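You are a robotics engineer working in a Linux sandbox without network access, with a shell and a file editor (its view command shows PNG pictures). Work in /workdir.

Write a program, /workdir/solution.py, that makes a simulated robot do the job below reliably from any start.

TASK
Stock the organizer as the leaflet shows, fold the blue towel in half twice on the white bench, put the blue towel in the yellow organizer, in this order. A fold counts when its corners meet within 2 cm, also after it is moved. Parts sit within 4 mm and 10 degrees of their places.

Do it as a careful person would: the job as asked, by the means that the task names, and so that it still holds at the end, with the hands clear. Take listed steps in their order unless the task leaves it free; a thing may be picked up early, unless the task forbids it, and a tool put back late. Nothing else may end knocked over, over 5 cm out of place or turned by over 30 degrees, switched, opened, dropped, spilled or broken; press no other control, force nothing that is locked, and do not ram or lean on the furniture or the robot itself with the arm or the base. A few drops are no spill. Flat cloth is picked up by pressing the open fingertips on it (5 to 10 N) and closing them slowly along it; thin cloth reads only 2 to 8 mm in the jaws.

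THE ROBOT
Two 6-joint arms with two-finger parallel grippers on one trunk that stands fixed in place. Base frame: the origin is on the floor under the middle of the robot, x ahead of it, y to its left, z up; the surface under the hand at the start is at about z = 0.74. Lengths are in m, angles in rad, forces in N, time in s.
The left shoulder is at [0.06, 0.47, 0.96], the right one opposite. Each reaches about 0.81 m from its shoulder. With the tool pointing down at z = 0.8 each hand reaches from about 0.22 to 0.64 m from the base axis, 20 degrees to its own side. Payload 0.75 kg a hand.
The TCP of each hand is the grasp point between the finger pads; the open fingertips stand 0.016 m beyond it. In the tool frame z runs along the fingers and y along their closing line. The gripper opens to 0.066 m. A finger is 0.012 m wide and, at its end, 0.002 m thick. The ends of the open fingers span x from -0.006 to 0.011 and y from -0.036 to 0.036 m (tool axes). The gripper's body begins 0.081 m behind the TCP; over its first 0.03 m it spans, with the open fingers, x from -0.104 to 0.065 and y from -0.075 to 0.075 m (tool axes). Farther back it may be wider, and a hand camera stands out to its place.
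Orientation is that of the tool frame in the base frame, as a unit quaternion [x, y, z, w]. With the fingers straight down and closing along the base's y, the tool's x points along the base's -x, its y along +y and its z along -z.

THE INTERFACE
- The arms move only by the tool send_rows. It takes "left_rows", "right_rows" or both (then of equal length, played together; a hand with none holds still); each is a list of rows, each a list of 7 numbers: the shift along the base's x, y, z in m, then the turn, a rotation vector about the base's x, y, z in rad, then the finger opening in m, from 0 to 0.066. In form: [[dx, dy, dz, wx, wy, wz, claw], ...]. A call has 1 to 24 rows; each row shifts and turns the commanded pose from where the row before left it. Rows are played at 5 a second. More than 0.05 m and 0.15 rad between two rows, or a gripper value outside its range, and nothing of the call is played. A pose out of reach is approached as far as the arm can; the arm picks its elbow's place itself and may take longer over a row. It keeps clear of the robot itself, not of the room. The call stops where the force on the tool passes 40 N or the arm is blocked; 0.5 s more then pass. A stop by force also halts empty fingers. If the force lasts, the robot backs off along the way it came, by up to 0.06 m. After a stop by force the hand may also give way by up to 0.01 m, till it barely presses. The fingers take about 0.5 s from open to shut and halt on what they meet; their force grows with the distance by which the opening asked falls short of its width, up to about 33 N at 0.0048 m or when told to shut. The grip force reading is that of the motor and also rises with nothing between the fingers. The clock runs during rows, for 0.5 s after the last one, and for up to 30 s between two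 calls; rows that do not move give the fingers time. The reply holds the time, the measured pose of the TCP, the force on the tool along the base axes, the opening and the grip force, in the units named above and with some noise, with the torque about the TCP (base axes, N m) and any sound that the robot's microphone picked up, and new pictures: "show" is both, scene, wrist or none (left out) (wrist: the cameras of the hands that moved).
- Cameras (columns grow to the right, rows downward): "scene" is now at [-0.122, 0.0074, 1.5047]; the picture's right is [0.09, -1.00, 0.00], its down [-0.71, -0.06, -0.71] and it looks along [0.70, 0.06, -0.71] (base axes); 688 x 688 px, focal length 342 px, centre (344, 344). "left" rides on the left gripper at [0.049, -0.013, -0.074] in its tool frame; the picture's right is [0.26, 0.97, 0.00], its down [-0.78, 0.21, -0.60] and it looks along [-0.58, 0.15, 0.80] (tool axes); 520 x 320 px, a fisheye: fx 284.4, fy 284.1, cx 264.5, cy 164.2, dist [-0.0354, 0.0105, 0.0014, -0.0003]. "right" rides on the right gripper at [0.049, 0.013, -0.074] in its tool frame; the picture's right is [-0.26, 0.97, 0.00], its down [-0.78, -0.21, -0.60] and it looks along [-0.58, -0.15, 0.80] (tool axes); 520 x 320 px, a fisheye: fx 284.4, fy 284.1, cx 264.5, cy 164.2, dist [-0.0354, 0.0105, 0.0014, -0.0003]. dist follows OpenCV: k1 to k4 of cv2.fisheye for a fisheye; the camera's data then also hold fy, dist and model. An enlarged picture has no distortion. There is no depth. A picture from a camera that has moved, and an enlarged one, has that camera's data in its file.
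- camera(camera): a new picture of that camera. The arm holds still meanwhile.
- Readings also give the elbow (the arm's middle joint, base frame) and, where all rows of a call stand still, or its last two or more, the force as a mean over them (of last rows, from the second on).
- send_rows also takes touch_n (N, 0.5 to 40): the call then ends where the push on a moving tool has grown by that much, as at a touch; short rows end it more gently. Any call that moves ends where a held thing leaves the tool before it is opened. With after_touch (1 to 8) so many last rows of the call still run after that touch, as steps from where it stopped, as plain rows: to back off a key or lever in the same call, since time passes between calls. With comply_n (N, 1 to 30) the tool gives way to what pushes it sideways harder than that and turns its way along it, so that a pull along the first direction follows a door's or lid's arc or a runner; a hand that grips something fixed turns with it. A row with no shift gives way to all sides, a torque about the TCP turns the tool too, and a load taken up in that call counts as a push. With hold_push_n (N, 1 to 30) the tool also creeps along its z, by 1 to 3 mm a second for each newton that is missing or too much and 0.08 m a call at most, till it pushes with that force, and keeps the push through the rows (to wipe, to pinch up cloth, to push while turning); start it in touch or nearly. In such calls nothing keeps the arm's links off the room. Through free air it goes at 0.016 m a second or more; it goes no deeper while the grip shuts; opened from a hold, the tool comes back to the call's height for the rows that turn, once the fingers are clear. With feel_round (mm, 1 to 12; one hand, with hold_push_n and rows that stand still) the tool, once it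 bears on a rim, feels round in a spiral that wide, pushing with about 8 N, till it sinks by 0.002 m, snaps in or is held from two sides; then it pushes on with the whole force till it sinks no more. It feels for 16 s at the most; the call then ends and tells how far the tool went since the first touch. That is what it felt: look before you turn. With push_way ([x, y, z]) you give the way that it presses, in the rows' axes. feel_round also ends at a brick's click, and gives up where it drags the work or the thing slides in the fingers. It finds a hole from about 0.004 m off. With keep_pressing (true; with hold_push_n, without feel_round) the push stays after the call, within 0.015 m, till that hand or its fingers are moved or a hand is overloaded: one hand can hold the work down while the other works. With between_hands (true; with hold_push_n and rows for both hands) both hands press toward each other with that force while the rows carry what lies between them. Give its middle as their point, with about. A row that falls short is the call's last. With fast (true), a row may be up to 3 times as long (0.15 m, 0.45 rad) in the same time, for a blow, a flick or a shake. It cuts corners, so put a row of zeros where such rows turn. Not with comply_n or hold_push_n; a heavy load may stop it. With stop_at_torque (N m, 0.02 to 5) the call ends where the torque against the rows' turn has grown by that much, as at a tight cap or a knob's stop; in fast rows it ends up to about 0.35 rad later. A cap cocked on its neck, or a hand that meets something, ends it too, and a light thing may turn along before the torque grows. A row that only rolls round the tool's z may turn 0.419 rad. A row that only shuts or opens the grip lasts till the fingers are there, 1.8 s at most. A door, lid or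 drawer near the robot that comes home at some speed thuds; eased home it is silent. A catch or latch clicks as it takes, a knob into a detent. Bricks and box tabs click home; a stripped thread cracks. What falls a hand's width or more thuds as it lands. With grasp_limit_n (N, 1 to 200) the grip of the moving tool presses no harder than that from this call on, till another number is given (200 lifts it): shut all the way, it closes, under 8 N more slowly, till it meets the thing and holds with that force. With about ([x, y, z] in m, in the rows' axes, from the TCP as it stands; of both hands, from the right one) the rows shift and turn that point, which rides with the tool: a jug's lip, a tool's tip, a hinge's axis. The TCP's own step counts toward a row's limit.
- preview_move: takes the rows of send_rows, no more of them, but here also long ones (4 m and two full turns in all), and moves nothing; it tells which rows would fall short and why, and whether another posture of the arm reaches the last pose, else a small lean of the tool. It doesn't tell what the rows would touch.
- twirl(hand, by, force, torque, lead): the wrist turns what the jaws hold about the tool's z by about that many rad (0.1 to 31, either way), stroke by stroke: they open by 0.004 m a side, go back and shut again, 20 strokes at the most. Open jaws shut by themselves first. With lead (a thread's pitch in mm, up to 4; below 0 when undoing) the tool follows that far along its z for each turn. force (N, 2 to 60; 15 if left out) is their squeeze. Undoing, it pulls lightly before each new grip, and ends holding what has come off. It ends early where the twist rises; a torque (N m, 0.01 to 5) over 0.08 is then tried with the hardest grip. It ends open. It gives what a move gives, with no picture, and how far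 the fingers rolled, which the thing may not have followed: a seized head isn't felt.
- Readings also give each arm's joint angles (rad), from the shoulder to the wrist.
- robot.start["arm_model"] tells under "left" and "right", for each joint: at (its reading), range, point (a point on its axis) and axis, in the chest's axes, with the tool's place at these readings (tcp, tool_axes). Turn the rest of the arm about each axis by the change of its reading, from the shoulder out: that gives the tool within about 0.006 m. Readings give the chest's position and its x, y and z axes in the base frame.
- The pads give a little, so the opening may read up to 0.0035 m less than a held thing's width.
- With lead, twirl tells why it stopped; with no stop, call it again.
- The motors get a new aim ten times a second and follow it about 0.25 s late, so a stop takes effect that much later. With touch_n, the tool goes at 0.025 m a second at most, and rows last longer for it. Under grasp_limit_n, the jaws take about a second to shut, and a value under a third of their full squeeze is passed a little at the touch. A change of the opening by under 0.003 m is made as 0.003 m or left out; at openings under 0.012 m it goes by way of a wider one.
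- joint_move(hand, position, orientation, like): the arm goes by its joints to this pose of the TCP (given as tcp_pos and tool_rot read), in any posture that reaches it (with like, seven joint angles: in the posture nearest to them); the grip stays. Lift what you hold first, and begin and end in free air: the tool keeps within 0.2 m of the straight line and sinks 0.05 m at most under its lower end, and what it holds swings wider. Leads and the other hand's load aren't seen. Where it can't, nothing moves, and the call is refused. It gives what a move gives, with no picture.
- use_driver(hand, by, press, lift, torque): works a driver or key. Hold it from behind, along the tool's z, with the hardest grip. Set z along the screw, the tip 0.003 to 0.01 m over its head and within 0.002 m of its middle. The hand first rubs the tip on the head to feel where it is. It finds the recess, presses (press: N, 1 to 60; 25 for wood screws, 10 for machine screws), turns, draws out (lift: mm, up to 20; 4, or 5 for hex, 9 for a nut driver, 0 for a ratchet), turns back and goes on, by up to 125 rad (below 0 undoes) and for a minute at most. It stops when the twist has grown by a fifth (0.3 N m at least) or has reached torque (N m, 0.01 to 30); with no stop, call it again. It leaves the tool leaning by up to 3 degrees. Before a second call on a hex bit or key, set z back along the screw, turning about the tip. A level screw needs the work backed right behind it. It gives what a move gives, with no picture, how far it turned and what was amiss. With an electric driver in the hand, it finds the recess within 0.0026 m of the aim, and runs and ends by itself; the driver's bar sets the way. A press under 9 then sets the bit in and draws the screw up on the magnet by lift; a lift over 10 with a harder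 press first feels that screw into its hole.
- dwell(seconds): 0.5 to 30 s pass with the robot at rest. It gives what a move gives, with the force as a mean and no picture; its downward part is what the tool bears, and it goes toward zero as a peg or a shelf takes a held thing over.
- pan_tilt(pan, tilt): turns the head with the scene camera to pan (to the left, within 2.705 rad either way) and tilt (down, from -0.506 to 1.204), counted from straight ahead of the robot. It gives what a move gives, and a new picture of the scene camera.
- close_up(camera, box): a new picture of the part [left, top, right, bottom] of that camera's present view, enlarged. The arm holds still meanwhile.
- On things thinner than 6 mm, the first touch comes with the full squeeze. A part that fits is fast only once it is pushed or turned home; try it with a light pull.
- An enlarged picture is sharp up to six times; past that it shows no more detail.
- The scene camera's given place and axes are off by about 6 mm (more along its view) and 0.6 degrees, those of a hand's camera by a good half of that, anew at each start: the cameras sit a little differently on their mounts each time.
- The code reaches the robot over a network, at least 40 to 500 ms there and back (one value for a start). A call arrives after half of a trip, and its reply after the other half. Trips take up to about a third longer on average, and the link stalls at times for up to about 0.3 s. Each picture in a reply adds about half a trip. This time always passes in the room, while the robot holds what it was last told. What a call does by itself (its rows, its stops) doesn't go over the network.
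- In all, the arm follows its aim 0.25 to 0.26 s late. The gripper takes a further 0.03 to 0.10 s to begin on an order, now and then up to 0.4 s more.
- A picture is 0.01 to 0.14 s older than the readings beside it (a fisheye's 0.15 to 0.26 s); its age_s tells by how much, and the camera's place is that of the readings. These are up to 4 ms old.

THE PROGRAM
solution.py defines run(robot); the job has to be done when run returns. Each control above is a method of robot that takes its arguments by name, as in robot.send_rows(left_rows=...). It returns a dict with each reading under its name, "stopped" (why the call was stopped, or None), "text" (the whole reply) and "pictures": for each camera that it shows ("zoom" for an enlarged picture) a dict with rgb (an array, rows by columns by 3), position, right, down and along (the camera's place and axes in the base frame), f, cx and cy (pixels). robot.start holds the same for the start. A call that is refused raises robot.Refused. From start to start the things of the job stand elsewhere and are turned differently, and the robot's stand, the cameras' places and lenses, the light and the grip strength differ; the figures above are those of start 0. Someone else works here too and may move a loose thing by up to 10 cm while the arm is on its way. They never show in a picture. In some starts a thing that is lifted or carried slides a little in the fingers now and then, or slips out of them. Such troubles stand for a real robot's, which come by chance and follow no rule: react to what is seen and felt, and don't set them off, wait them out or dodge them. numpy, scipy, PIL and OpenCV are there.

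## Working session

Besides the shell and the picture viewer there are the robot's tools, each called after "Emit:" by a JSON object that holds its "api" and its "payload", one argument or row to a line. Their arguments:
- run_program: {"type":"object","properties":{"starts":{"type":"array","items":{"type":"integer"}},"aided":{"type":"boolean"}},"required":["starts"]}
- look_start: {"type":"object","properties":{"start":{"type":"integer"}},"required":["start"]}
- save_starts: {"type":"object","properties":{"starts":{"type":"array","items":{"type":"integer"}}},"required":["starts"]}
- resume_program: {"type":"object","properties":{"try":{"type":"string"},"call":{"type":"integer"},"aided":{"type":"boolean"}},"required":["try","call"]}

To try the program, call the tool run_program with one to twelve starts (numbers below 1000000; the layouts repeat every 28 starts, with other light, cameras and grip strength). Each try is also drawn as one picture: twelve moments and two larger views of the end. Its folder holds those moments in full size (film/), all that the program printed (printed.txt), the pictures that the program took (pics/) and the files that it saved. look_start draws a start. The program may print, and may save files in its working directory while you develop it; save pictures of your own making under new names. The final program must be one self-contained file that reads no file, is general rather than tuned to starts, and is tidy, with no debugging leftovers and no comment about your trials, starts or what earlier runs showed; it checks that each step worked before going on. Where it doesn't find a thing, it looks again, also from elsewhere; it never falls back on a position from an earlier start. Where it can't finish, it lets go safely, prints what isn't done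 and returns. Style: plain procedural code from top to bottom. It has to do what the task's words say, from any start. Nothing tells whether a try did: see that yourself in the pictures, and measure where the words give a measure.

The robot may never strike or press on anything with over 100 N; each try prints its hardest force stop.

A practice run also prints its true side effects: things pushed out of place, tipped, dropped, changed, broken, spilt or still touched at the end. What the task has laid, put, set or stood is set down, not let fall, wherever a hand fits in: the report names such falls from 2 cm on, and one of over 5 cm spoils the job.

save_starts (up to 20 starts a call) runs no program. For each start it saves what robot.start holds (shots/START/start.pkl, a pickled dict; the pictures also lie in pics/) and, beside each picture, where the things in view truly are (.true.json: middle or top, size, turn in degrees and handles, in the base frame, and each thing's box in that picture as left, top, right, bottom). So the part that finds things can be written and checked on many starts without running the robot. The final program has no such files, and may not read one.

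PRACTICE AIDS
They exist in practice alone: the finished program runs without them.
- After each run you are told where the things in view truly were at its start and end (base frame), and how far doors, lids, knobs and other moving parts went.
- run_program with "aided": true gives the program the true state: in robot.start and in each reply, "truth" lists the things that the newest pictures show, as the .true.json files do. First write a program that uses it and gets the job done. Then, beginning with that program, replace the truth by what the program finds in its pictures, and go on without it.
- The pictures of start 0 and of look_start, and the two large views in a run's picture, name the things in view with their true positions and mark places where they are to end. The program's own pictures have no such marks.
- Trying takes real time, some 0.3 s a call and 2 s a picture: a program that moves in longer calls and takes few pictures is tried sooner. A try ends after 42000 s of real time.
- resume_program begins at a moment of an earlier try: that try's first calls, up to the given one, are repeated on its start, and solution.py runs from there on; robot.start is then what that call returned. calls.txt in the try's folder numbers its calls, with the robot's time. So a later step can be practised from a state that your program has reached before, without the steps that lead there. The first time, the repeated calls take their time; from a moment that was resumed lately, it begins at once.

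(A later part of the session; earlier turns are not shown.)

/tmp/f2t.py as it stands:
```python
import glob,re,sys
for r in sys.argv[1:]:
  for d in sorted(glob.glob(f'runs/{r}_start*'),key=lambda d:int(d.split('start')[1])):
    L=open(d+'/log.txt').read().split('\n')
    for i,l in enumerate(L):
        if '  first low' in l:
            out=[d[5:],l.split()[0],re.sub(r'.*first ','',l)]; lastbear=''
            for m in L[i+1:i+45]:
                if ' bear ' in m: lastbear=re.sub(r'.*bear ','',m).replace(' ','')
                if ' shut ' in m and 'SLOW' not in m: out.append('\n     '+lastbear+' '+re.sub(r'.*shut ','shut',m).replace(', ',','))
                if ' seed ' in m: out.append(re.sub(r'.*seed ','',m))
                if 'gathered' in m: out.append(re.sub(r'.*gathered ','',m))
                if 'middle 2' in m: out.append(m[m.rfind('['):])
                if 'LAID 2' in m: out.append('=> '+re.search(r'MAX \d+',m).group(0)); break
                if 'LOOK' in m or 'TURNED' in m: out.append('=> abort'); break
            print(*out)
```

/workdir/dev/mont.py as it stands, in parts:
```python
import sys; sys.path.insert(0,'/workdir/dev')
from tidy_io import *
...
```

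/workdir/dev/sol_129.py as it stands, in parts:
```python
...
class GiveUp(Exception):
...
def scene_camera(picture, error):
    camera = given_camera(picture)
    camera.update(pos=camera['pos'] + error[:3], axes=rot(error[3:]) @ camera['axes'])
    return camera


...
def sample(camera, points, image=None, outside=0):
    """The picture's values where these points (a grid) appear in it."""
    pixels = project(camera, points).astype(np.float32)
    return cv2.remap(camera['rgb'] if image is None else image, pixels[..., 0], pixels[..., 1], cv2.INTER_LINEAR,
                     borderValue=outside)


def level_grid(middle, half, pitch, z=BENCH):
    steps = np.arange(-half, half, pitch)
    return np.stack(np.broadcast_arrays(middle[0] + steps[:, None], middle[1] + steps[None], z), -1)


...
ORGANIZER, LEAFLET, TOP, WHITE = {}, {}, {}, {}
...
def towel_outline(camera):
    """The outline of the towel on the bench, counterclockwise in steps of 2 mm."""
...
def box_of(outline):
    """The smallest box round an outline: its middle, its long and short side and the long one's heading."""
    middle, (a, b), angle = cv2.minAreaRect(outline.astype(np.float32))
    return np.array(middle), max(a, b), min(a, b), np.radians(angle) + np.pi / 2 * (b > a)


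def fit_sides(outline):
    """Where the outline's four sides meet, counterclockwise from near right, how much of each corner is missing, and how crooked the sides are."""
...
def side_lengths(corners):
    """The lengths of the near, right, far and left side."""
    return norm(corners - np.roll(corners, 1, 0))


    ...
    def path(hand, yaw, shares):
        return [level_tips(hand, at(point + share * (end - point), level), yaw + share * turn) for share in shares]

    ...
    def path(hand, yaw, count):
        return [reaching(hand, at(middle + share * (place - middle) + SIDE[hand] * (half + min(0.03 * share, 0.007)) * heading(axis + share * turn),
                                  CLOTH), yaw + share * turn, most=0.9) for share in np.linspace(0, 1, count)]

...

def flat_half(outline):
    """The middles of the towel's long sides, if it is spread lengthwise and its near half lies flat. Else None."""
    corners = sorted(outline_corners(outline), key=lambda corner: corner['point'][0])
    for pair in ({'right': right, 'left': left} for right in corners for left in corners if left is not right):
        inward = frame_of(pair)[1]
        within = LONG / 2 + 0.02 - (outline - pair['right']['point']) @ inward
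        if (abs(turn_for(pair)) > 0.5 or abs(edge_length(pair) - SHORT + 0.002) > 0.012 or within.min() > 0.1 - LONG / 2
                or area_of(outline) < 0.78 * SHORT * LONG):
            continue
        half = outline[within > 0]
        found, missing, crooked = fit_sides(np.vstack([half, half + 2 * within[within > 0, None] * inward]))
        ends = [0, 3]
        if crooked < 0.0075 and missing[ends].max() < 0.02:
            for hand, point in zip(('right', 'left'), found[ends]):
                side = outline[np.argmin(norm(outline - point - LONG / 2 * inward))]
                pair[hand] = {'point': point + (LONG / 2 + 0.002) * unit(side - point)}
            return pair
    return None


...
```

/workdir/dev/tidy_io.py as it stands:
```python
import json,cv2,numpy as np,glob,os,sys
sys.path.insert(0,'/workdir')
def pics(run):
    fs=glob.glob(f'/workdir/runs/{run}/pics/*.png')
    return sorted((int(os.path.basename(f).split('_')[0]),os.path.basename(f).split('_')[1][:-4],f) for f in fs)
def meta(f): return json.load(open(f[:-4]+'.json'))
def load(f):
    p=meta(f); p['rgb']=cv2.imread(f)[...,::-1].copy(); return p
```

View /workdir/view/a.png

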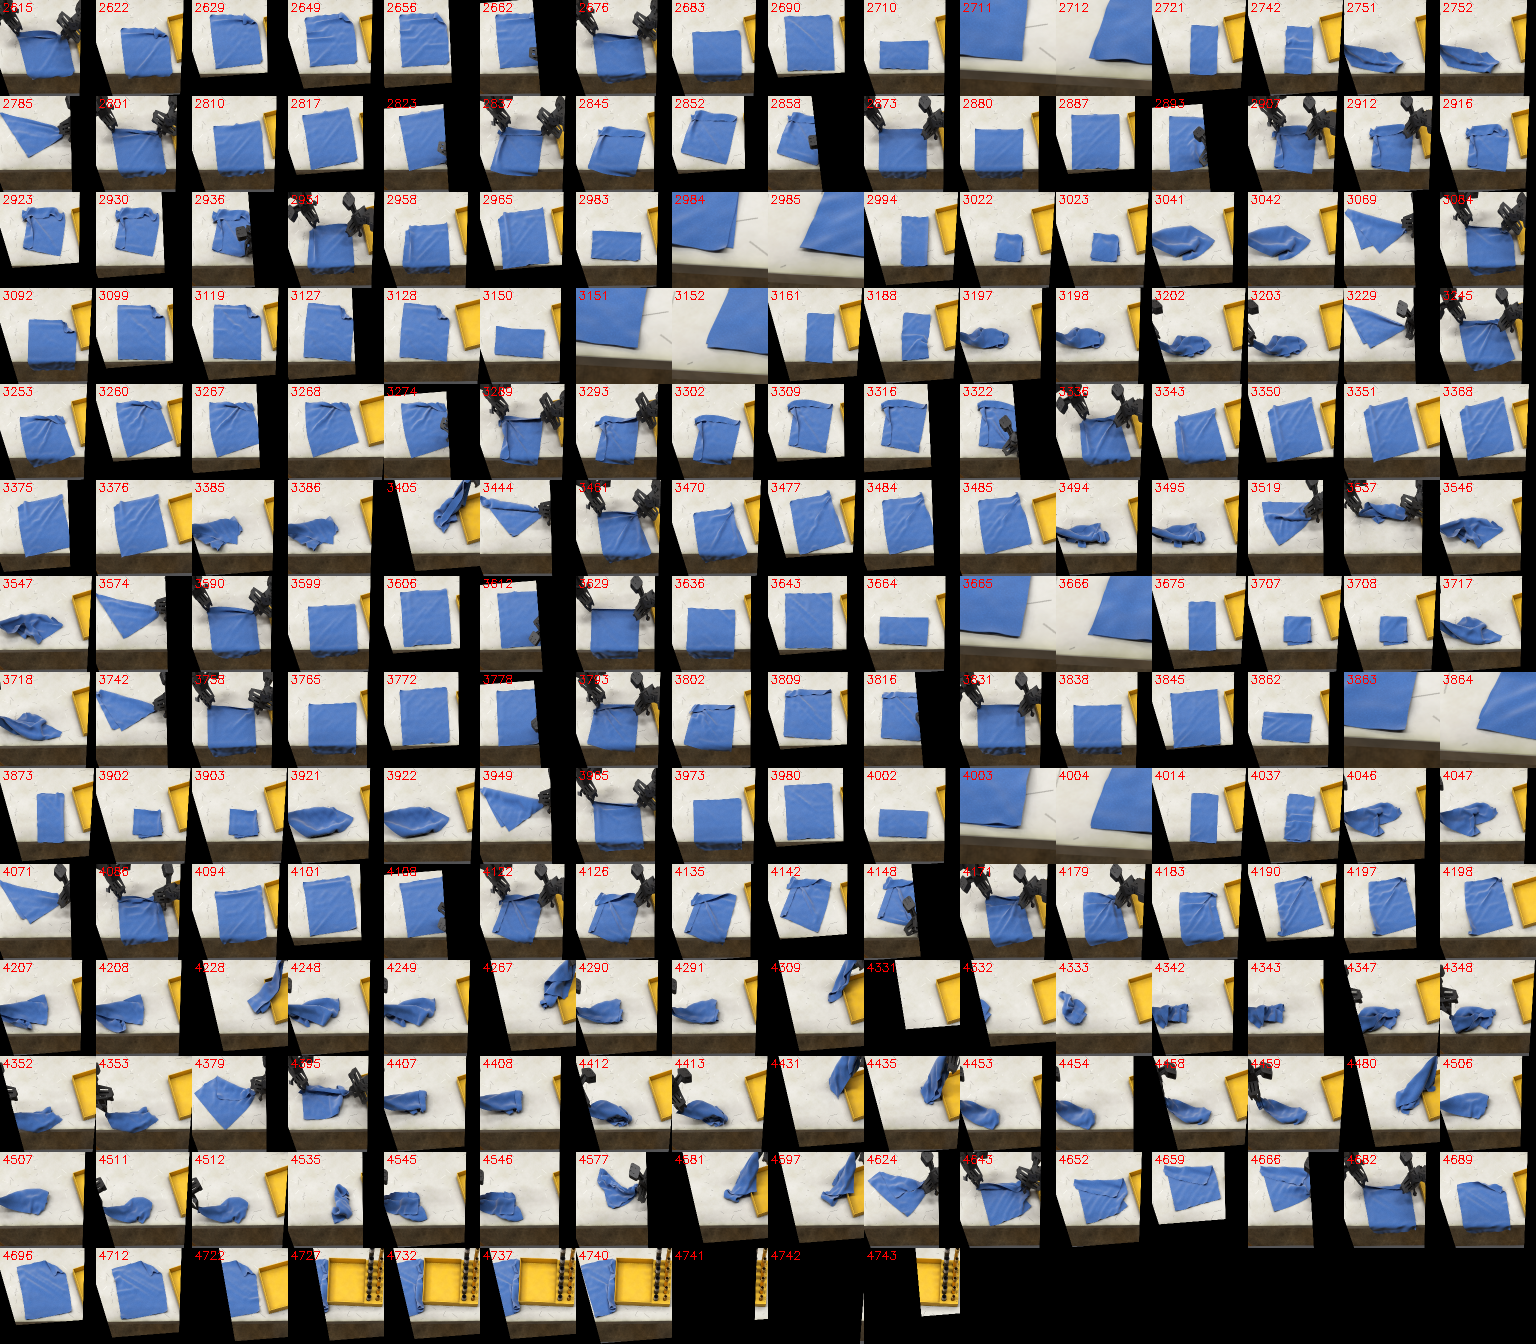

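```bash
cd /workdir; cat > dev/pick.py <<'EOF'
import sys; sys.path.insert(0,'/workdir/dev')
from tidy_io import *
import sol_129 as S
size,cols,half=int(sys.argv[1]),int(sys.argv[2]),float(sys.argv[3])
S.TOP['inward']=np.array([[1,0],[0,1],[0,-1.]]); S.TOP['edges']=np.array([0.2,-0.5,-0.9])
np.set_printoptions(precision=1,suppress=True,linewidth=200)
ims=[]
for spec in sys.argv[4:]:
    run,ns=spec.split(':')
    run=glob.glob(f'/workdir/runs/1[23]?_start{run}')[-1].split('/')[-1]
    P={n:(k,f) for n,k,f in pics(run)}
    for n in map(int,ns.split(',')):
        k,f=P[n]; p=load(f); im=p['rgb']
        if k=='zoom' and p['f']<3000:
            cam=S.scene_camera(p,np.zeros(6)); o=S.towel_outline(cam)
            c,missing,crooked=S.fit_sides(o)
            if c is not None: print(run,n,'sides',S.side_lengths(c)*1000,'missing',missing*1000,'crooked %.1f'%(crooked*1000),'flat_half',S.flat_half(o) is not None)
            im=S.sample(cam,S.level_grid(S.box_of(o)[0],half,2*half/size)[:size,:size])[::-1,::-1]
        im=cv2.resize(np.ascontiguousarray(im),(size,size),interpolation=cv2.INTER_AREA)[...,::-1].copy()
        cv2.putText(im,f'{run[-4:]}:{n}',(2,14),0,0.5,(0,0,255),1); ims.append(im)
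while len(ims)%cols: ims.append(0*ims[0])
cv2.imwrite('/workdir/view/a.png',np.vstack([np.hstack(ims[i:i+cols]) for i in range(0,len(ims),cols)]))
EOF
python3 dev/pick.py 380 4 0.2 2022:1621,2817,2887,3606,3772,4101,1328,1415 ; python3 dev/pick.py 380 4 0.17 2022:614,3022,3707,3902,729,1784,2742,3188,4037,584,715,4014
```

```text
129_start2022 1621 sides [294.6 345.7 292.9 334.4] missing [3.1 8.8 0.7 8.2] crooked 4.6 flat_half False
129_start2022 2817 sides [296.7 333.3 295.9 340.2] missing [13.8  6.9  0.9  1.5] crooked 6.4 flat_half False
129_start2022 2887 sides [293.7 340.1 300.6 335.2] missing [9.  5.6 0.8 0.6] crooked 4.9 flat_half True
129_start2022 3606 sides [298.7 334.8 293.5 341.3] missing [3.9 4.6 3.2 2. ] crooked 6.6 flat_half True
129_start2022 3772 sides [296.  346.4 295.4 338.3] missing [11.7  6.1  2.   1.1] crooked 3.9 flat_half False
129_start2022 4101 sides [297.2 332.8 294.1 334.7] missing [12.6  4.9  2.8  1.4] crooked 3.5 flat_half True
129_start2022 1328 sides [335.9 303.4 337.  300. ] missing [5.  7.2 1.7 2.9] crooked 3.5 flat_half False
129_start2022 1415 sides [336.  304.4 337.9 299.3] missing [6.6 7.5 1.8 5.1] crooked 4.2 flat_half False
129_start2022 614 sides [173.6 157.3 167.4 176.5] missing [ 5.6  2.6  0.9 18.3] crooked 1.2 flat_half False
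129_start2022 3022 sides [179.5 172.  158.  171.6] missing [19.8 12.5  1.4  7.4] crooked 12.4 flat_half False
129_start2022 3707 sides [175.5 163.9 166.5 187. ] missing [ 5.8  2.4  4.9 27.9] crooked 1.5 flat_half False
129_start2022 3902 sides [195.3 154.7 159.9 184.3] missing [11.4  6.   1.1 24.1] crooked 15.4 flat_half False
129_start2022 729 sides [171.  302.8 169.2 294.2] missing [ 7.3  5.9 13.4  0.6] crooked 5.1 flat_half False
129_start2022 1784 sides [164.8 299.1 172.3 298.7] missing [ 7.   5.5  7.6 12.8] crooked 5.7 flat_half False
129_start2022 2742 sides [168.5 292.8 168.6 297.2] missing [8.  7.3 6.7 1.3] crooked 4.9 flat_half False
129_start2022 3188 sides [161.  272.6 171.1 302.6] missing [3.1 1.5 9.9 6.1] crooked 8.8 flat_half False
129_start2022 4037 sides [159.4 284.  168.8 306.2] missing [ 7.2  0.6 13.2 17.1] crooked 4.0 flat_half False
129_start2022 584 sides [166.8 305.8 166.3 305.5] missing [8.  0.8 0.8 4.5] crooked 1.8 flat_half False
129_start2022 715 sides [168.4 305.2 170.8 306.5] missing [1.8 1.7 2.4 1.2] crooked 1.5 flat_half False
129_start2022 4014 sides [164.3 308.3 168.2 302.2] missing [4.9 6.2 8.2 0.9] crooked 2.6 flat_half False
```

View /workdir/view/a.png

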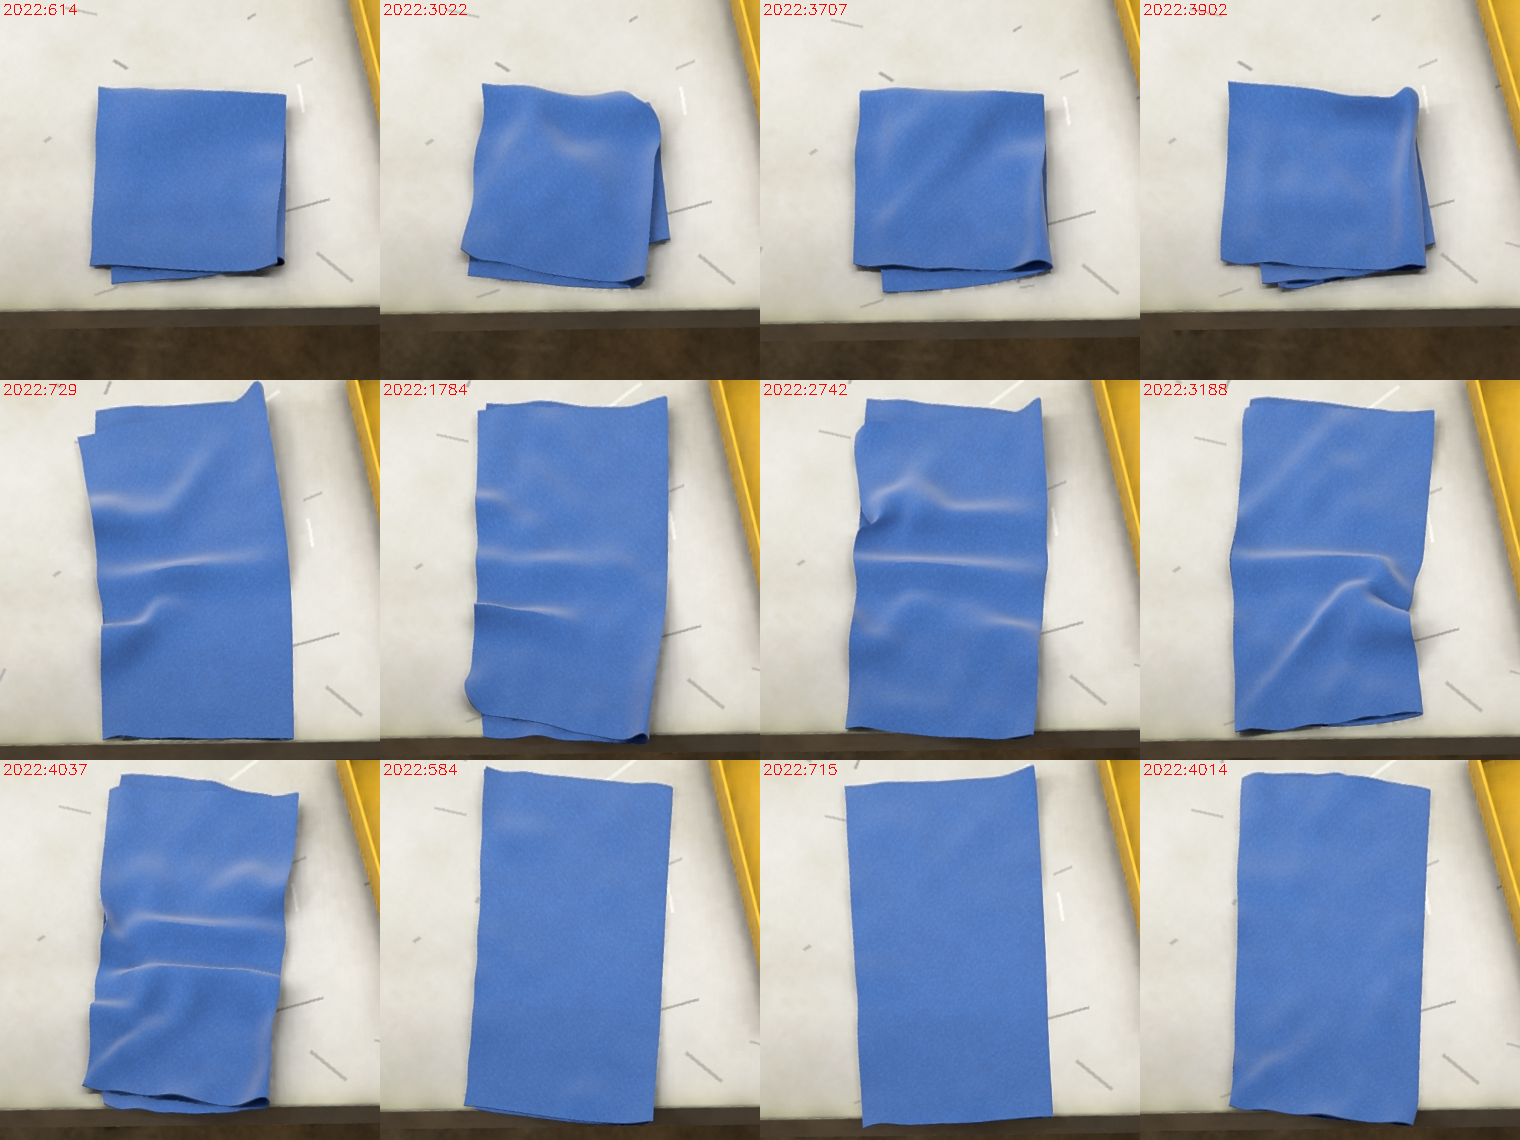

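```bash
cd /workdir; sed -n '/^def close_on_cloth/,/^# -* pulling/p' dev/sol_129.py
```

```text
def close_on_cloth(robot, grips, push=7, step=0.007, shut=0):
    """Presses the open fingertips down and closes them slowly. Tells whether all of them hold cloth, and else lets go."""
    press_down(robot, grips)
    rub(robot, {hand: (shut, grip['drift']) for hand, grip in grips.items()}, push, step)
    raise_tips(robot, grips, 0.014)
    if all(ARM[hand]['width'] > shut + 0.0008 for hand in grips):
        return True
    let_go(robot, list(grips))
    return False


def gather(robot, grips, push, shut=0):
    """Pinches up a ridge midway between each hand's fingertips. Shut in one go, they take a lower layer too."""
    press_down(robot, grips, 0.001)
    bear_down(robot, grips, push)
    for _ in range(3):
        reply = send(robot, {hand: [ARM[hand]['read']] * 2 for hand in grips}, {hand: [shut] for hand in grips})
        if not reply['stopped']:
            break
    for hand in grips:
        ARM[hand]['slack'][1], ARM[hand]['grip'] = 1, shut
    raise_tips(robot, grips, 0.008)


def gather_twofold(robot, hand, grip):
    """Pinches up both layers. Tells whether the fingers hold enough for that."""
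    gather(robot, {hand: grip}, 19, GENTLY)
    return ARM[hand]['width'] > GENTLY + 0.001


def clear_of_other(hand, pose):
    return all(hands_gap(pose, tcp(other)) > 0.015 for other in ARM if other != hand and holds_cloth(other))


def grip_yaw(hand, corner, turn, across=False):
    """The yaw for taking a corner that is then turned by so much, closing along its middle line or across it. Or None."""
    point, options = at(corner['point'] + (0.024 if across else 0.008) * corner['inward'], CLOTH), []
    outward = bearing(point - SHOULDER[hand])
    if not across and bench_margin(corner['point']) < 0.008:
        return None
    for skew in (0, 0.25, -0.25) + (0.5, -0.5) * across:
        for half in (0, np.pi):
            yaw = outward + wrap(bearing(corner['inward']) + np.pi / 2 * (not across) + skew + half - outward)
            pose = level_tips(hand, point, yaw, most=0.8 if across else 0.5)
            twist = max(abs(yaw - outward), abs(yaw + turn - outward))
            if pose is not None and twist < 2.6 and clear_of_other(hand, pose):
                options.append((effort(hand, pose) + abs(skew) + 0.1 * twist, yaw))
    return min(options, default=(0, None))[1]


def can_take(hand, corner, turn):
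    inside = corner['point'] + 0.03 * corner['inward']
    free = room_at(corner['point']) > -0.004 and room_at(inside) > 0.015 and organizer_gap(corner['point']) > 0.035
    return (free or beyond_tray(inside) < -0.025) and any(grip_yaw(hand, corner, turn, across) is not None for across in (False, True))


def nip(robot, hand, corner, turn):
    """Takes a corner by its tip, with one finger on the cloth and the other pressed on the bench just outside it."""
    corner, yaw = dict(corner), grip_yaw(hand, corner, turn)
    if yaw is None:
        return False
    side = np.sign(heading(yaw + np.pi / 2) @ corner['inward'])
    for bite in (0.026, 0.03):
        middle = bite * corner['inward'] - (bite + 0.01) / 2 * side * heading(yaw + np.pi / 2)
        pose = level_tips(hand, at(corner['point'] + middle, CLOTH), yaw, most=0.56)
        grip = {'pose': pose, 'yaw': yaw, 'opening': bite + 0.01, 'drift': (0, 0)}
        seen = None if pose is None else corner_in(hover(robot, {hand: grip})[hand], corner)
        if seen is None:
            break
        grip['pose'] = rolled((pose[0] + at(seen - corner['point'], 0), pose[1]), yaw, 0.05 * side)
        grip['inner'] = side
        if close_on_cloth(robot, {hand: grip}, step=0.013):
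            return True
        corner['point'] = seen
    return False


def pinch(robot, hand, corner, turn, inset=0.026, opening=OPEN):
    """Takes a corner with a finger on either side of it."""
    yaw, inset = grip_yaw(hand, corner, turn, across=True), inset + max(0.012 - bench_margin(corner['point']), 0)
    pose = None if yaw is None else level_tips(hand, at(corner['point'] + inset * corner['inward'], CLOTH), yaw)
    if pose is None:
        return False
    grip = {'pose': pose, 'yaw': yaw, 'opening': opening, 'drift': (0, 0)}
    seen = corner_in(hover(robot, {hand: grip})[hand], corner)
    if seen is not None:
        grip['pose'] = pose[0] + at(seen - corner['point'], 0), pose[1]
    return close_on_cloth(robot, {hand: grip}, step=0.01)


def take_corner(robot, hand, corner, turn):
    if nip(robot, hand, corner, turn) or pinch(robot, hand, corner, turn) or pinch(robot, hand, corner, turn, 0.036):
        return True
    TOWEL['missed'].append(corner['point'])
    return False


def take_top_corner(robot, hand, corner, turn):
    """Takes only the uppermost layer at a corner, if it can."""
    return pinch(robot, hand, corner, turn, 0.03, 0.04) or take_corner(robot, hand, corner, turn)


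def cloth_path(hand, points):
    """The poses that bring the holding fingertips to these points (x, y, z, yaw, lean, pitch), as far as they reach."""
    path = [tcp(hand)]
    for point in np.array(points):
        outward = bearing(point[:3] - SHOULDER[hand])
        pose = reaching(hand, point[:3], np.clip(point[3], outward - 2.6, outward + 2.6), *point[4:], tip=ARM[hand]['tip'])
        path.append(pose or path[-1])
    return path[1:]


def lead_cloth(robot, ways, step=0.03):
    """Leads the held cloth through each hand's points (x, y, z, yaw and maybe lean and pitch). Tells whether all of them still hold it."""
    starts = {hand: [*tips(hand), ARM[hand]['yaw'], ARM[hand]['lean'], ARM[hand]['pitch']] for hand in ways}
    ways = {hand: np.array([starts[hand]] + [[*point, *starts[hand][len(point):]] for point in way]) for hand, way in ways.items()}
    lengths = np.max([norm(np.diff(way, axis=0) * [1, 1, 1, 0.2, 0.2, 0.2]) for way in ways.values()], axis=0)
    along = np.r_[0, np.cumsum(lengths + 1e-6)]
    shares, paths = np.linspace(0, along[-1], int(along[-1] / step) + 2)[1:], {}
    for hand, way in ways.items():
        paths[hand] = cloth_path(hand, np.column_stack([np.interp(shares, along, column) for column in way.T]))
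        ARM[hand]['yaw'], ARM[hand]['lean'], ARM[hand]['pitch'] = way[-1, 3:]
    follow_on(robot, paths)
    return all(map(holds_cloth, ways))


def smooth_out(robot, hands):
    """Sets the held corners down where they are and lets go, stroking those that are held by their tips outward."""
    for _ in range(2):
        if max(abs(tips(hand)[2] - CLOTH - 0.004) for hand in hands) > 0.003:
            lead_cloth(robot, {hand: [[*tips(hand)[:2], CLOTH + 0.004, ARM[hand]['yaw']]] for hand in hands}, 0.012)
    send(robot, {hand: [ARM[hand]['read']] * 2 for hand in hands}, {hand: [0.012 if ARM[hand]['inner'] else 0.05] for hand in hands})
    ends = {hand: tips(hand)[:2] - 0.019 * ARM[hand]['inner'] * heading(ARM[hand]['yaw'] + np.pi / 2) for hand in hands if ARM[hand]['inner']}
    if ends:
        lead_cloth(robot, {hand: [[*end, CLOTH + z, ARM[hand]['yaw']] for z in (0.003, -0.003)] for hand, end in ends.items()}, 0.007)
    leave_cloth(robot, hands)


def shove(robot, point, end, turn, level=CLOTH):
    """Presses the open fingertips on the towel and slides and turns it with them. Tells whether a hand reaches."""
    shares = np.linspace(0, 1, int(max(norm(end - point) / 0.02, abs(turn) / 0.1)) + 2)

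    def path(hand, yaw, shares):
        return [level_tips(hand, at(point + share * (end - point), level), yaw + share * turn) for share in shares]

    options = []
    for hand in ARM:
        for yaw in bearing((point + end) / 2 - SHOULDER[hand][:2]) - turn / 2 + np.linspace(-1.2, 1.2, 9):
            poses = path(hand, yaw, np.linspace(0, 1, 7))
            if all(pose is not None for pose in poses):
                options.append((max(effort(hand, pose) for pose in poses), hand, yaw))
    if not options:
        return False
    _, hand, yaw = min(options)
    poses = [pose for pose in path(hand, yaw, shares) if pose is not None]
    grips = {hand: {'pose': (poses[0][0] + 0.002 * UP, poses[0][1]), 'yaw': yaw, 'opening': OPEN}}
    hover(robot, grips)
    press_down(robot, grips)
    lower = min(tips(hand)[2] - level - 0.002, 0.01) * UP
    follow(robot, {hand: [(position + lower, axes) for position, axes in poses[:1] + poses]}, hold_push_n=14, push_way=[0, 0, -1])
    leave_cloth(robot, [hand])
    TOWEL['middle'] = end
    return True


def hands_gap(left, right):
    points = gripper_points(0.03)[::3]
    return cKDTree(left[0] + points @ left[1].T).query(right[0] + points @ right[1].T)[0].min()


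def wheel(robot, middle, axis, half, place, turn):
    """Presses a hand on each end of the towel, so far from its middle along the heading axis,
    and slides and turns it with both, keeping it taut. Tells whether they reach."""
    def path(hand, yaw, count):
        return [reaching(hand, at(middle + share * (place - middle) + SIDE[hand] * (half + min(0.03 * share, 0.007)) * heading(axis + share * turn),
                                  CLOTH), yaw + share * turn, most=0.9) for share in np.linspace(0, 1, count)]

    options = {hand: [(yaw, path(hand, yaw, 6)) for yaw in axis + np.arange(-4, 4) * np.pi / 4] for hand in ARM}
    options = {hand: [(yaw, poses) for yaw, poses in found if None not in poses and abs(yaw_of(hand, poses[-1]) - yaw_of(hand, poses[0]) - turn) < 1]
               for hand, found in options.items()}
    choices = [(min(min(map(hands_gap, left, right)), 0.06) - 0.01 * max(effort('left', pose) for pose in left)
                - 0.01 * max(effort('right', pose) for pose in right)
                - 0.002 * (abs(yaw_of('left', left[0])) + abs(yaw_of('right', right[0]) - 1)), a, b)
               for a, left in options['left'] for b, right in options['right'] if min(map(hands_gap, left, right)) > 0.025]
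    if not choices:
        return False
    yaws = dict(zip(ARM, max(choices)[1:]))
    paths = {hand: path(hand, yaw, int(max(norm(place - middle) / 0.02, abs(turn) / 0.1)) + 4) for hand, yaw in yaws.items()}
    grips = {hand: {'pose': (poses[0][0] + 0.002 * UP, poses[0][1]), 'yaw': yaws[hand], 'opening': 0} for hand, poses in paths.items()}
    hover(robot, grips, None)
    press_down(robot, grips)
    follow(robot, {hand: [(position + min(tips(hand)[2] - CLOTH - 0.002, 0.01) * UP, axes) for position, axes in poses[:1] * 2 + poses]
                   for hand, poses in paths.items()}, hold_push_n=8, push_way=[0, 0, -1])
    leave_cloth(robot, list(ARM))
    TOWEL['middle'] = place
    return True


# ---------------------------------------------------------------- pulling the towel open
```

```bash
cd /workdir; cat > /tmp/t3.py <<'EOF'
import sys; sys.path.insert(0,'/workdir/dev')
from tidy_io import *
import pickle
out=[]
for run in ['128_start1026']+['129_start%d'%s for s in (2001,2004,2007,2010,2016,2019,2025,2028)]:
    Z=[(n,meta(f)['f']>3000) for n,k,f in pics(run) if k=='zoom']
    seq=[]
    for i in range(len(Z)-4):
        if Z[i][1] and Z[i+1][1]: seq.append('F1@%d>%s'%(Z[i][0],','.join(str(n)+'*'*s for n,s in Z[i+2:i+5])))
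        elif Z[i][1] and not Z[i-1][1]: seq.append('s%d'%Z[i][0])
    print(run,' '.join(seq))
EOF
python3 /tmp/t3.py; cat dev/f2t.py | head -40
```

```text
128_start1026 F1@508>518,546,547* s547 s572
129_start2001 F1@646>656,685,691 F1@740>750,780,781* s781 s813
129_start2004 F1@521>532,552,558 F1@606>616,639,645 F1@1228>1238,1268,1269* s1269 s1308
129_start2007 F1@496>507,535,536* s536 s561
129_start2010 F1@545>556,579,588 F1@905>916,939,949 F1@1220>1230,1261,1262* s1262 s1286
129_start2016 F1@489>499,513,523 F1@595>606,634,635* s635 s660
129_start2019 F1@771>781,813,814 F1@996>1006,1020,1035 s1135 F1@1297>1307,1308,1317 F1@1444>1454,1471,1487 F1@1583>1593,1619,1620 F1@1696>1706,1719,1725 F1@1961>1971,2002,2008 F1@2052>2062,2091,2092* s2092 s2116
129_start2025 F1@998>1009,1027,1033 F1@1177>1188,1213,1220 s1559 F1@1742>1753,1781,1782* s1782 s1806
129_start2028 F1@513>523,553,554* s554 s579
import sys,glob,re
for r in sys.argv[1:]:
  for d in sorted(glob.glob(f'/workdir/runs/{r}_start*'),key=lambda s:int(s.split('start')[-1])):
    try: L=open(d+'/log.txt').read().split('\n')
    except: continue
    row=None
    for l in L:
        w=l.split()
        if len(w)<2: continue
        if w[1]=='first': row=[f"{r}s{d.split('start')[-1]}@{w[0]}",f"{w[3]}/{w[5]}",w[6][4:],w[7][3:]]
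        elif row is None: continue
        elif w[1]=='seed':
            ws=re.findall(r'[\d.]+',l[l.rindex('['):]); row.append(f"{w[2][0]}:{w[4]}/{w[6]}w{float(ws[w[2]=='right'])*1e3:.1f}")
        elif w[1]=='middle': 
            m=re.findall(r'\[[^\]]*\]',l); row.append(''.join(m[:3]).replace(' ',''))
        elif w[1]=='LAID': row.append('L'+w[5])
        elif w[1]=='FOLD2': row.append('F'+w[3]+w[-1][0]); print(*row); row=None
        elif w[1]=='LOOK': print(*row,'X'); row=None
```

```bash
cd /workdir; python3 dev/pick.py 255 6 0.17 2001:685 2004:552,639 2010:579,939 2016:513 2019:813,1020,1471,1619,1719,2002 2025:1027,1213 1026:546 2001:780 2004:1268 2007:535 2010:1261 2016:634 2019:2091 2025:1781 2028:553; cp view/a.png view/b.png; python3 dev/pick.py 500 3 0.13 2004:1269,1307,1308 2025:1782,1805,1806; python3 dev/f2t.py 122 123 124 125 | cut -c1-170
```

```text
129_start2001 685 sides [163.3 281.7 165.6 287.2] missing [0.9 0.8 3.5 2.5] crooked 3.8 flat_half False
129_start2004 552 sides [164.4 278.9 167.4 291.3] missing [3.9 0.3 5.8 5.7] crooked 5.0 flat_half False
129_start2004 639 sides [166.  292.9 165.9 290.1] missing [3.9 2.4 1.4 4.7] crooked 2.6 flat_half False
129_start2010 579 sides [164.5 282.9 163.5 287.8] missing [3.5 0.8 3.6 4.3] crooked 2.0 flat_half False
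129_start2010 939 sides [164.  287.7 163.3 284.9] missing [5.1 1.9 4.2 2.9] crooked 3.1 flat_half False
129_start2016 513 sides [166.1 292.3 164.1 292.8] missing [12.8  2.1  9.2  5.8] crooked 5.8 flat_half False
129_start2019 813 sides [172.1 166.3 160.4 164.4] missing [12.2  6.8  4.8  5. ] crooked 2.7 flat_half False
129_start2019 1020 sides [165.9 296.  165.7 289.8] missing [13.5  2.6  6.   6.9] crooked 5.4 flat_half False
129_start2019 1471 sides [167.2 296.9 164.8 294.5] missing [14.2  1.9 11.2  4.6] crooked 4.2 flat_half False
129_start2019 1619 sides [177.1 162.4 150.2 172.3] missing [18.   6.8  0.8 12. ] crooked 7.9 flat_half False
129_start2019 1719 sides [164.8 302.2 165.7 275.9] missing [7.1 4.1 0.5 4.3] crooked 5.2 flat_half False
129_start2019 2002 sides [167.1 296.4 166.6 289.7] missing [9.4 2.6 5.5 6.4] crooked 2.7 flat_half False
129_start2025 1027 sides [166.8 303.5 166.8 281.9] missing [6.3 1.  3.1 3. ] crooked 2.2 flat_half False
129_start2025 1213 sides [158.1 264.5 169.  294.3] missing [ 3.   3.5 10.8  4. ] crooked 7.8 flat_half False
128_start1026 546 sides [169.7 156.  165.7 154.7] missing [6.4 2.4 1.2 5.5] crooked 0.8 flat_half False
129_start2001 780 sides [169.7 156.8 157.7 155.1] missing [3.6 2.6 0.5 5. ] crooked 1.7 flat_half False
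129_start2004 1268 sides [170.5 153.6 160.6 159.2] missing [3.7 0.9 0.9 9.3] crooked 1.5 flat_half False
129_start2007 535 sides [172.3 157.  166.  159.4] missing [2.6 2.  1.  6.5] crooked 1.4 flat_half False
129_start2010 1261 sides [165.8 155.6 163.1 148.6] missing [3.9 2.5 1.  3.1] crooked 1.2 flat_half False
129_start2016 634 sides [169.5 154.1 163.  156.6] missing [2.5 0.9 0.5 5.2] crooked 1.4 flat_half False
129_start2019 2091 sides [168.3 157.7 166.3 153.6] missing [6.6 1.3 2.2 1.6] crooked 0.9 flat_half False
129_start2025 1781 sides [168.4 157.9 162.3 160.8] missing [8.5 3.2 0.2 8.6] crooked 1.6 flat_half False
129_start2028 553 sides [166.6 156.3 170.4 158.9] missing [4.4 2.3 4.1 5.6] crooked 1.4 flat_half False
129_start2004 1307 sides [150.6 152.9 154.6 187.6] missing [ 2.9  2.9 13.3  5.5] crooked 4.1 flat_half False
129_start2025 1805 sides [148.2 156.2 161.1 173.4] missing [3.2 2.7 6.6 9.5] crooked 1.4 flat_half False
122s1@321 290/289 [6,2,6] [5,5,2] l:245/240w3.4 r:251/247w2.3 [-4,-18,3][3,23,2][0.26,0.6] L13 F12T
122s1@662 293/293 [-3,3,3] [-3,6,0] l:257/208w2.3 r:265/221w1.9 [-2,-19,3][-2,16,2][0.26,0.6] L231 F238F
122s1@930 291/293 [1,7,7] [3,2,2] l:246/247w6.5 r:250/254w5.3 [-3,-17,3][-1,19,2][0.26,0.6] L12 F12T
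122s4@256 295/293 [-1,2,1] [-3,-2,10] l:244/239w5.3 r:252/248w3.4 [-2,-20,4][2,21,3][0.26,0.6] L8 F9T
122s4@1200 293/290 [1,-1,9] [-2,2,9] l:244/237w2.9 r:253/247w3.3 [0,-17,4][3,20,3][0.26,0.6] L23 F26F
122s6@236 290/290 [0,7,1] [0,-1,2] l:243/237w3.2 r:253/250w5.0 [-3,-19,6][2,16,3][0.26,0.64] L8 F13T
122s8@224 294/292 [3,6,1] [1,0,2] l:248/246w4.7 r:254/252w3.9 [-2,-15,1][2,17,1][0.26,0.6] L11 F12T
122s8@692 292/287 [3,-1,17] [-2,2,9] l:244/235w6.0 r:252/245w4.7 [-4,-19,1][4,15,2][0.26,0.6] L20 F20T
122s8@1197 288/295 [-7,-7,2] [0,-3,-3] l:220/238w3.1 r:226/242w2.3 [-6,-17,2][5,16,1][0.26,0.6] L39 F40F
122s11@444 289/289 [6,5,6] [6,2,2] l:246/238w3.4 r:252/246w6.1 [-5,-20,5][1,19,3][0.26,0.6] L13 F13F
122s11@710 289/292 [-3,6,14] [0,2,3] l:239/237w6.5 r:247/247w2.7 [-2,-20,5][3,22,3][0.26,0.6] L16 F16F
122s13@1002 284/289 [5,1,5] [10,3,3] l:239/236w3.5 r:243/241w4.5 [-6,-19,1][3,18,2][0.26,0.6] L16 F18T
122s15@489 289/288 [4,3,1] [3,4,3] l:244/240w3.7 r:249/245w3.7 [-6,-18,1][1,21,2][0.26,0.6] L11 F11T
122s20@175 288/289 [6,6,1] [7,-3,1] l:274/244w6.1 r:280/253w2.2 [-4,-19,4][1,22,3][0.26,0.52] L183 F184F
122s20@486 286/290 [8,3,0] [12,-1,5] l:269/248w6.6 r:277/252w4.5 [-1,-16,4][5,22,3][0.26,0.52] L233 F233F
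122s20@928 289/286 [-4,4,12] [-7,-3,13] l:243/237w3.2 r:254/248w1.8 [-6,-16,3][2,22,3][0.26,0.52] L38 F38F
122s21@936 289/289 [2,4,1] [1,0,2] l:241/238w2.2 r:247/246w7.2 [-7,-16,4][6,16,3][0.26,0.6] L63 F62F
122s24@366 290/289 [2,12,6] [1,4,1] l:246/244w7.3 r:253/254w7.6 [-4,-15,4][6,20,3][0.26,0.6] L44 F44T
122s24@1051 291/286 [-4,10,10] [-9,4,0] l:244/231w3.2 r:249/240w2.9 [-3,-19,3][4,18,2][0.26,0.6] L53 F53T
122s26@639 287/287 [11,4,1] [11,4,4] l:239/226w3.4 r:245/233w1.9 [-6,-16,0][5,20,2][0.26,0.6] L37 F37F
122s26@1131 291/286 [-1,4,1] [-6,-2,9] l:238/227w7.4 r:249/236w1.9 [-8,-17,0][4,18,2][0.26,0.6] L35 F34F
123s1@396 290/276 [0,0,9] [-14,-17,10] l:238/227w3.4 r:249/234w4.2 [-2,-21,3][-1,19,2][0.26,0.6] L14 F11T
123s4@350 292/292 [4,6,2] [4,-2,1] l:272/243w2.4 r:282/250w2.3 [-3,-20,4][0,20,3][0.26,0.6] L232 F248F
123s4@670 290/290 [8,4,0] [8,3,3] l:271/244w2.4 r:276/248w3.3 [-4,-18,4][4,19,3][0.26,0.6] L151 F156F
123s4@955 290/291 [-1,0,9] [0,0,3] l:244/237w2.5 r:253/245w4.4 [-3,-20,4][6,18,2][0.26,0.6] L101 F100F
123s4@1190 288/295 [2,2,1] [9,5,4] l:245/244w3.6 r:248/252w4.1 [-3,-16,4][7,18,3][0.26,0.6] L14 F15T
123s6@221 291/291 [5,13,0] [5,3,2] l:274/243w2.3 r:283/255w3.8 [-7,-20,5][4,17,4][0.26,0.6] L91 F92F
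123s8@643 293/292 [-5,2,1] [-6,1,2] l:244/223w3.1 r:254/235w0.0 r:256/234w0.0 X
123s8@1034 295/290 [3,-2,3] [-2,0,7] l:243/234w3.9 r:252/243w2.6 [-5,-18,1][4,17,1][0.26,0.6] L11 F11T
123s9@386 293/290 [7,1,5] [3,-1,1] l:247/241w3.6 r:255/250w5.3 [-10,-17,3][8,16,2][0.26,0.6] L16 F17T
123s11@402 292/288 [-2,6,9] [-6,2,0] l:237/228w3.8 r:246/238w3.4 [-4,-20,5][3,18,3][0.26,0.6] L13 F13T
123s15@509 293/283 [13,-3,19] [3,2,2] l:246/235w3.7 r:252/241w2.4 [-6,-17,2][0,22,2][0.26,0.6] L27 F27T
123s15@909 291/288 [10,7,0] [7,-2,2] l:245/232w3.1 r:251/241w2.4 [-5,-18,1][0,18,2][0.26,0.6] L38 F38F
123s20@327 288/294 [-7,7,8] [-1,2,1] l:239/238w3.8 r:252/251w3.8 [1,-21,4][-1,14,3][0.26,0.6] L23 F24F
123s21@631 291/293 [-7,4,3] [-5,4,1] l:246/238w3.4 r:254/247w3.5 [-8,-19,4][6,18,2][0.26,0.6] L34 F36F
123s21@866 293/293 [2,5,1] [2,2,2] l:245/242w3.8 r:252/251w4.2 [-8,-21,4][7,14,3][0.26,0.6] L12 F12T
123s24@330 293/290 [-2,0,2] [-5,5,0] l:241/208w3.2 r:248/217w2.2 [-6,-17,4][3,22,2][0.26,0.6] L81 F87F
123s24@833 294/289 [2,11,12] [-3,6,3] l:244/237w4.2 r:253/249w2.7 [-2,-20,4][2,22,3][0.26,0.6] L27 F36F
123s26@361 291/289 [9,7,3] [7,0,7] l:273/241w2.5 r:280/250w2.2 [-7,-17,0][0,21,3][0.26,0.6] L194 F195F
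123s26@611 292/290 [-2,4,1] [-4,8,0] l:265/232w3.1 r:270/241w4.3 [-10,-15,0][0,15,2][0.26,0.6] L19 F20T
124s0@563 292/282 [2,-3,10] [-8,-7,12] l:241/232w3.7 r:251/239w4.3 [-6,-19,2][8,20,3][0.26,0.6] L17 F18F
124s0@1027 293/292 [-5,9,10] [-6,3,2] l:255/231w2.7 l:239/210w3.2 r:239/211w2.0 r:239/210w3.2 [-9,-13,1][6,15,1][0.26,0.6] L91 F95F
124s2@301 294/295 [1,12,0] [2,4,2] l:247/245w3.9 r:252/253w2.9 [-4,-19,2][3,23,4][0.26,0.6] L24 F24F
124s3@254 291/289 [4,-2,0] [2,-5,-2] l:239/241w3.8 r:248/249w6.8 [-3,-16,4][4,17,3][0.26,0.6] L12 F11T
124s3@736 295/294 [-5,-5,2] [-6,6,-4] l:230/244w3.6 r:238/251w2.3 r:238/251w3.2 [-1,-18,4][-1,12,3][0.26,0.6] L39 F37F
124s4@398 292/291 [-8,4,6] [-9,1,2] l:273/242w2.1 l:255/219w10.3 r:247/220w3.5 [-9,-14,4][-3,19,2][0.26,0.6] L43 F44F
124s4@874 291/286 [2,-2,18] [-3,3,4] l:242/236w3.8 r:249/243w3.2 [-4,-19,4][2,23,3][0.26,0.6] L21 F22T
124s6@248 294/292 [3,5,5] [1,0,2] l:275/244w2.7 l:283/241w2.7 X
124s7@886 294/277 [-1,1,6] [-18,-11,12] l:252/213w2.4 l:248/206w3.1 r:249/208w2.6 r:249/209w1.1 X
124s12@309 293/292 [7,4,0] [6,1,2] l:275/243w2.7 l:282/246w2.7 X
124s15@352 294/290 [2,0,2] [-2,4,1] l:243/239w3.7 r:252/247w5.8 [-3,-20,2][2,18,2][0.26,0.6] L9 F10T
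124s25@214 289/290 [4,7,9] [5,1,1] l:248/239w4.0 r:252/247w4.6 [-3,-18,4][2,18,3][0.26,0.6] L8 F9T
124s25@544 286/294 [-8,5,3] [0,4,2] l:228/224w4.8 r:227/225w2.1 r:225/221w1.3 X
124s26@247 294/291 [2,1,5] [-1,2,1] l:244/242w4.7 r:253/251w12.4 [-6,-18,0][3,21,3][0.26,0.6] L23 F23F
124s26@686 292/288 [3,-3,2] [-1,-2,12] l:242/231w4.0 r:249/237w4.7 [-3,-16,0][3,19,3][0.26,0.6] L19 F19F
124s26@1010 293/296 [-6,-4,6] [-3,7,3] l:279/247w2.5 l:279/249w2.8 X
125s6@290 291/291 [7,8,3] [7,-2,4] l:243/236w6.3 r:250/246w4.2 [-2,-20,5][2,18,3][0.26,0.6] L11 F12T
125s6@669 291/291 [-3,3,7] [-3,2,1] l:242/232w6.1 r:253/242w4.0 [-4,-17,6][8,17,3][0.26,0.6] L151 F154F
125s10@229 289/293 [2,2,0] [6,2,2] l:241/240w3.8 r:248/248w4.3 [-2,-16,3][1,21,3][0.26,0.6] L8 F9T
125s10@831 290/292 [4,4,0] [6,0,3] l:246/245w3.6 r:251/251w3.1 [-2,-16,3][0,21,3][0.26,0.6] L9 F9F
125s10@1040 290/294 [0,7,8] [4,3,9] l:244/241w2.6 l:247/244w2.6 X
125s14@429 290/290 [7,4,9] [7,-3,1] l:272/231w2.4 l:281/234w2.8 X
125s14@635 292/291 [10,3,2] [9,1,2] l:276/241w2.8 l:282/237w2.8 X
125s14@868 290/288 [7,6,2] [5,4,8] l:244/231w3.5 r:250/245w6.3 [-4,-16,3][4,19,3][0.26,0.6] L8 F9T
125s16@820 292/290 [5,0,2] [3,-1,2] l:246/236w4.2 r:251/244w4.6 [-2,-17,4][5,21,3][0.26,0.6] L12 F10T
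125s18@244 292/289 [0,2,3] [-3,-1,7] l:245/234w2.5 l:248/237w2.8 X
125s18@395 293/291 [4,1,0] [2,0,2] l:247/243w4.0 r:253/248w5.0 [-3,-19,4][5,21,3][0.26,0.6] L10 F9T
125s19@209 294/293 [8,5,1] [7,-3,1] l:278/245w2.9 r:285/252w2.3 r:282/251w3.9 [-3,-16,4][-1,15,3][0.26,0.6] L151 F151F
125s20@735 289/288 [5,3,1] [4,0,8] l:241/230w3.5 r:250/238w3.0 [2,-20,3][-4,16,3][0.26,0.6] L47 F45F
125s20@1131 289/289 [-4,2,3] [-4,6,0] l:238/236w2.6 l:252/240w2.2 X
125s22@772 285/292 [5,2,0] [12,3,-12] l:204/239w3.6 r:216/249w3.7 [-3,-19,2][1,19,3][0.26,0.6] L70 F78F
125s23@708 291/293 [-8,-5,4] [-6,-4,-1] l:242/248w3.4 r:250/253w6.8 [-4,-19,2][3,21,3][0.26,0.6] L12 F12T
125s25@209 289/289 [5,6,1] [5,-3,0] l:269/247w2.9 r:280/255w4.8 [-4,-20,4][4,19,3][0.26,0.6] X
125s25@702 288/273 [21,-2,2] [6,1,0] l:247/227w3.7 r:251/231w2.9 [-3,-17,5][0,19,4][0.26,0.6] L29 F29T
125s27@298 291/285 [-2,4,2] [-8,-11,11] l:244/238w5.9 r:252/245w3.2 [-4,-18,4][3,20,4][0.26,0.6] L10 F13T
125s27@651 292/289 [10,7,1] [7,1,3] l:243/232w6.6 r:244/234w2.8 r:247/235w2.8 X
```

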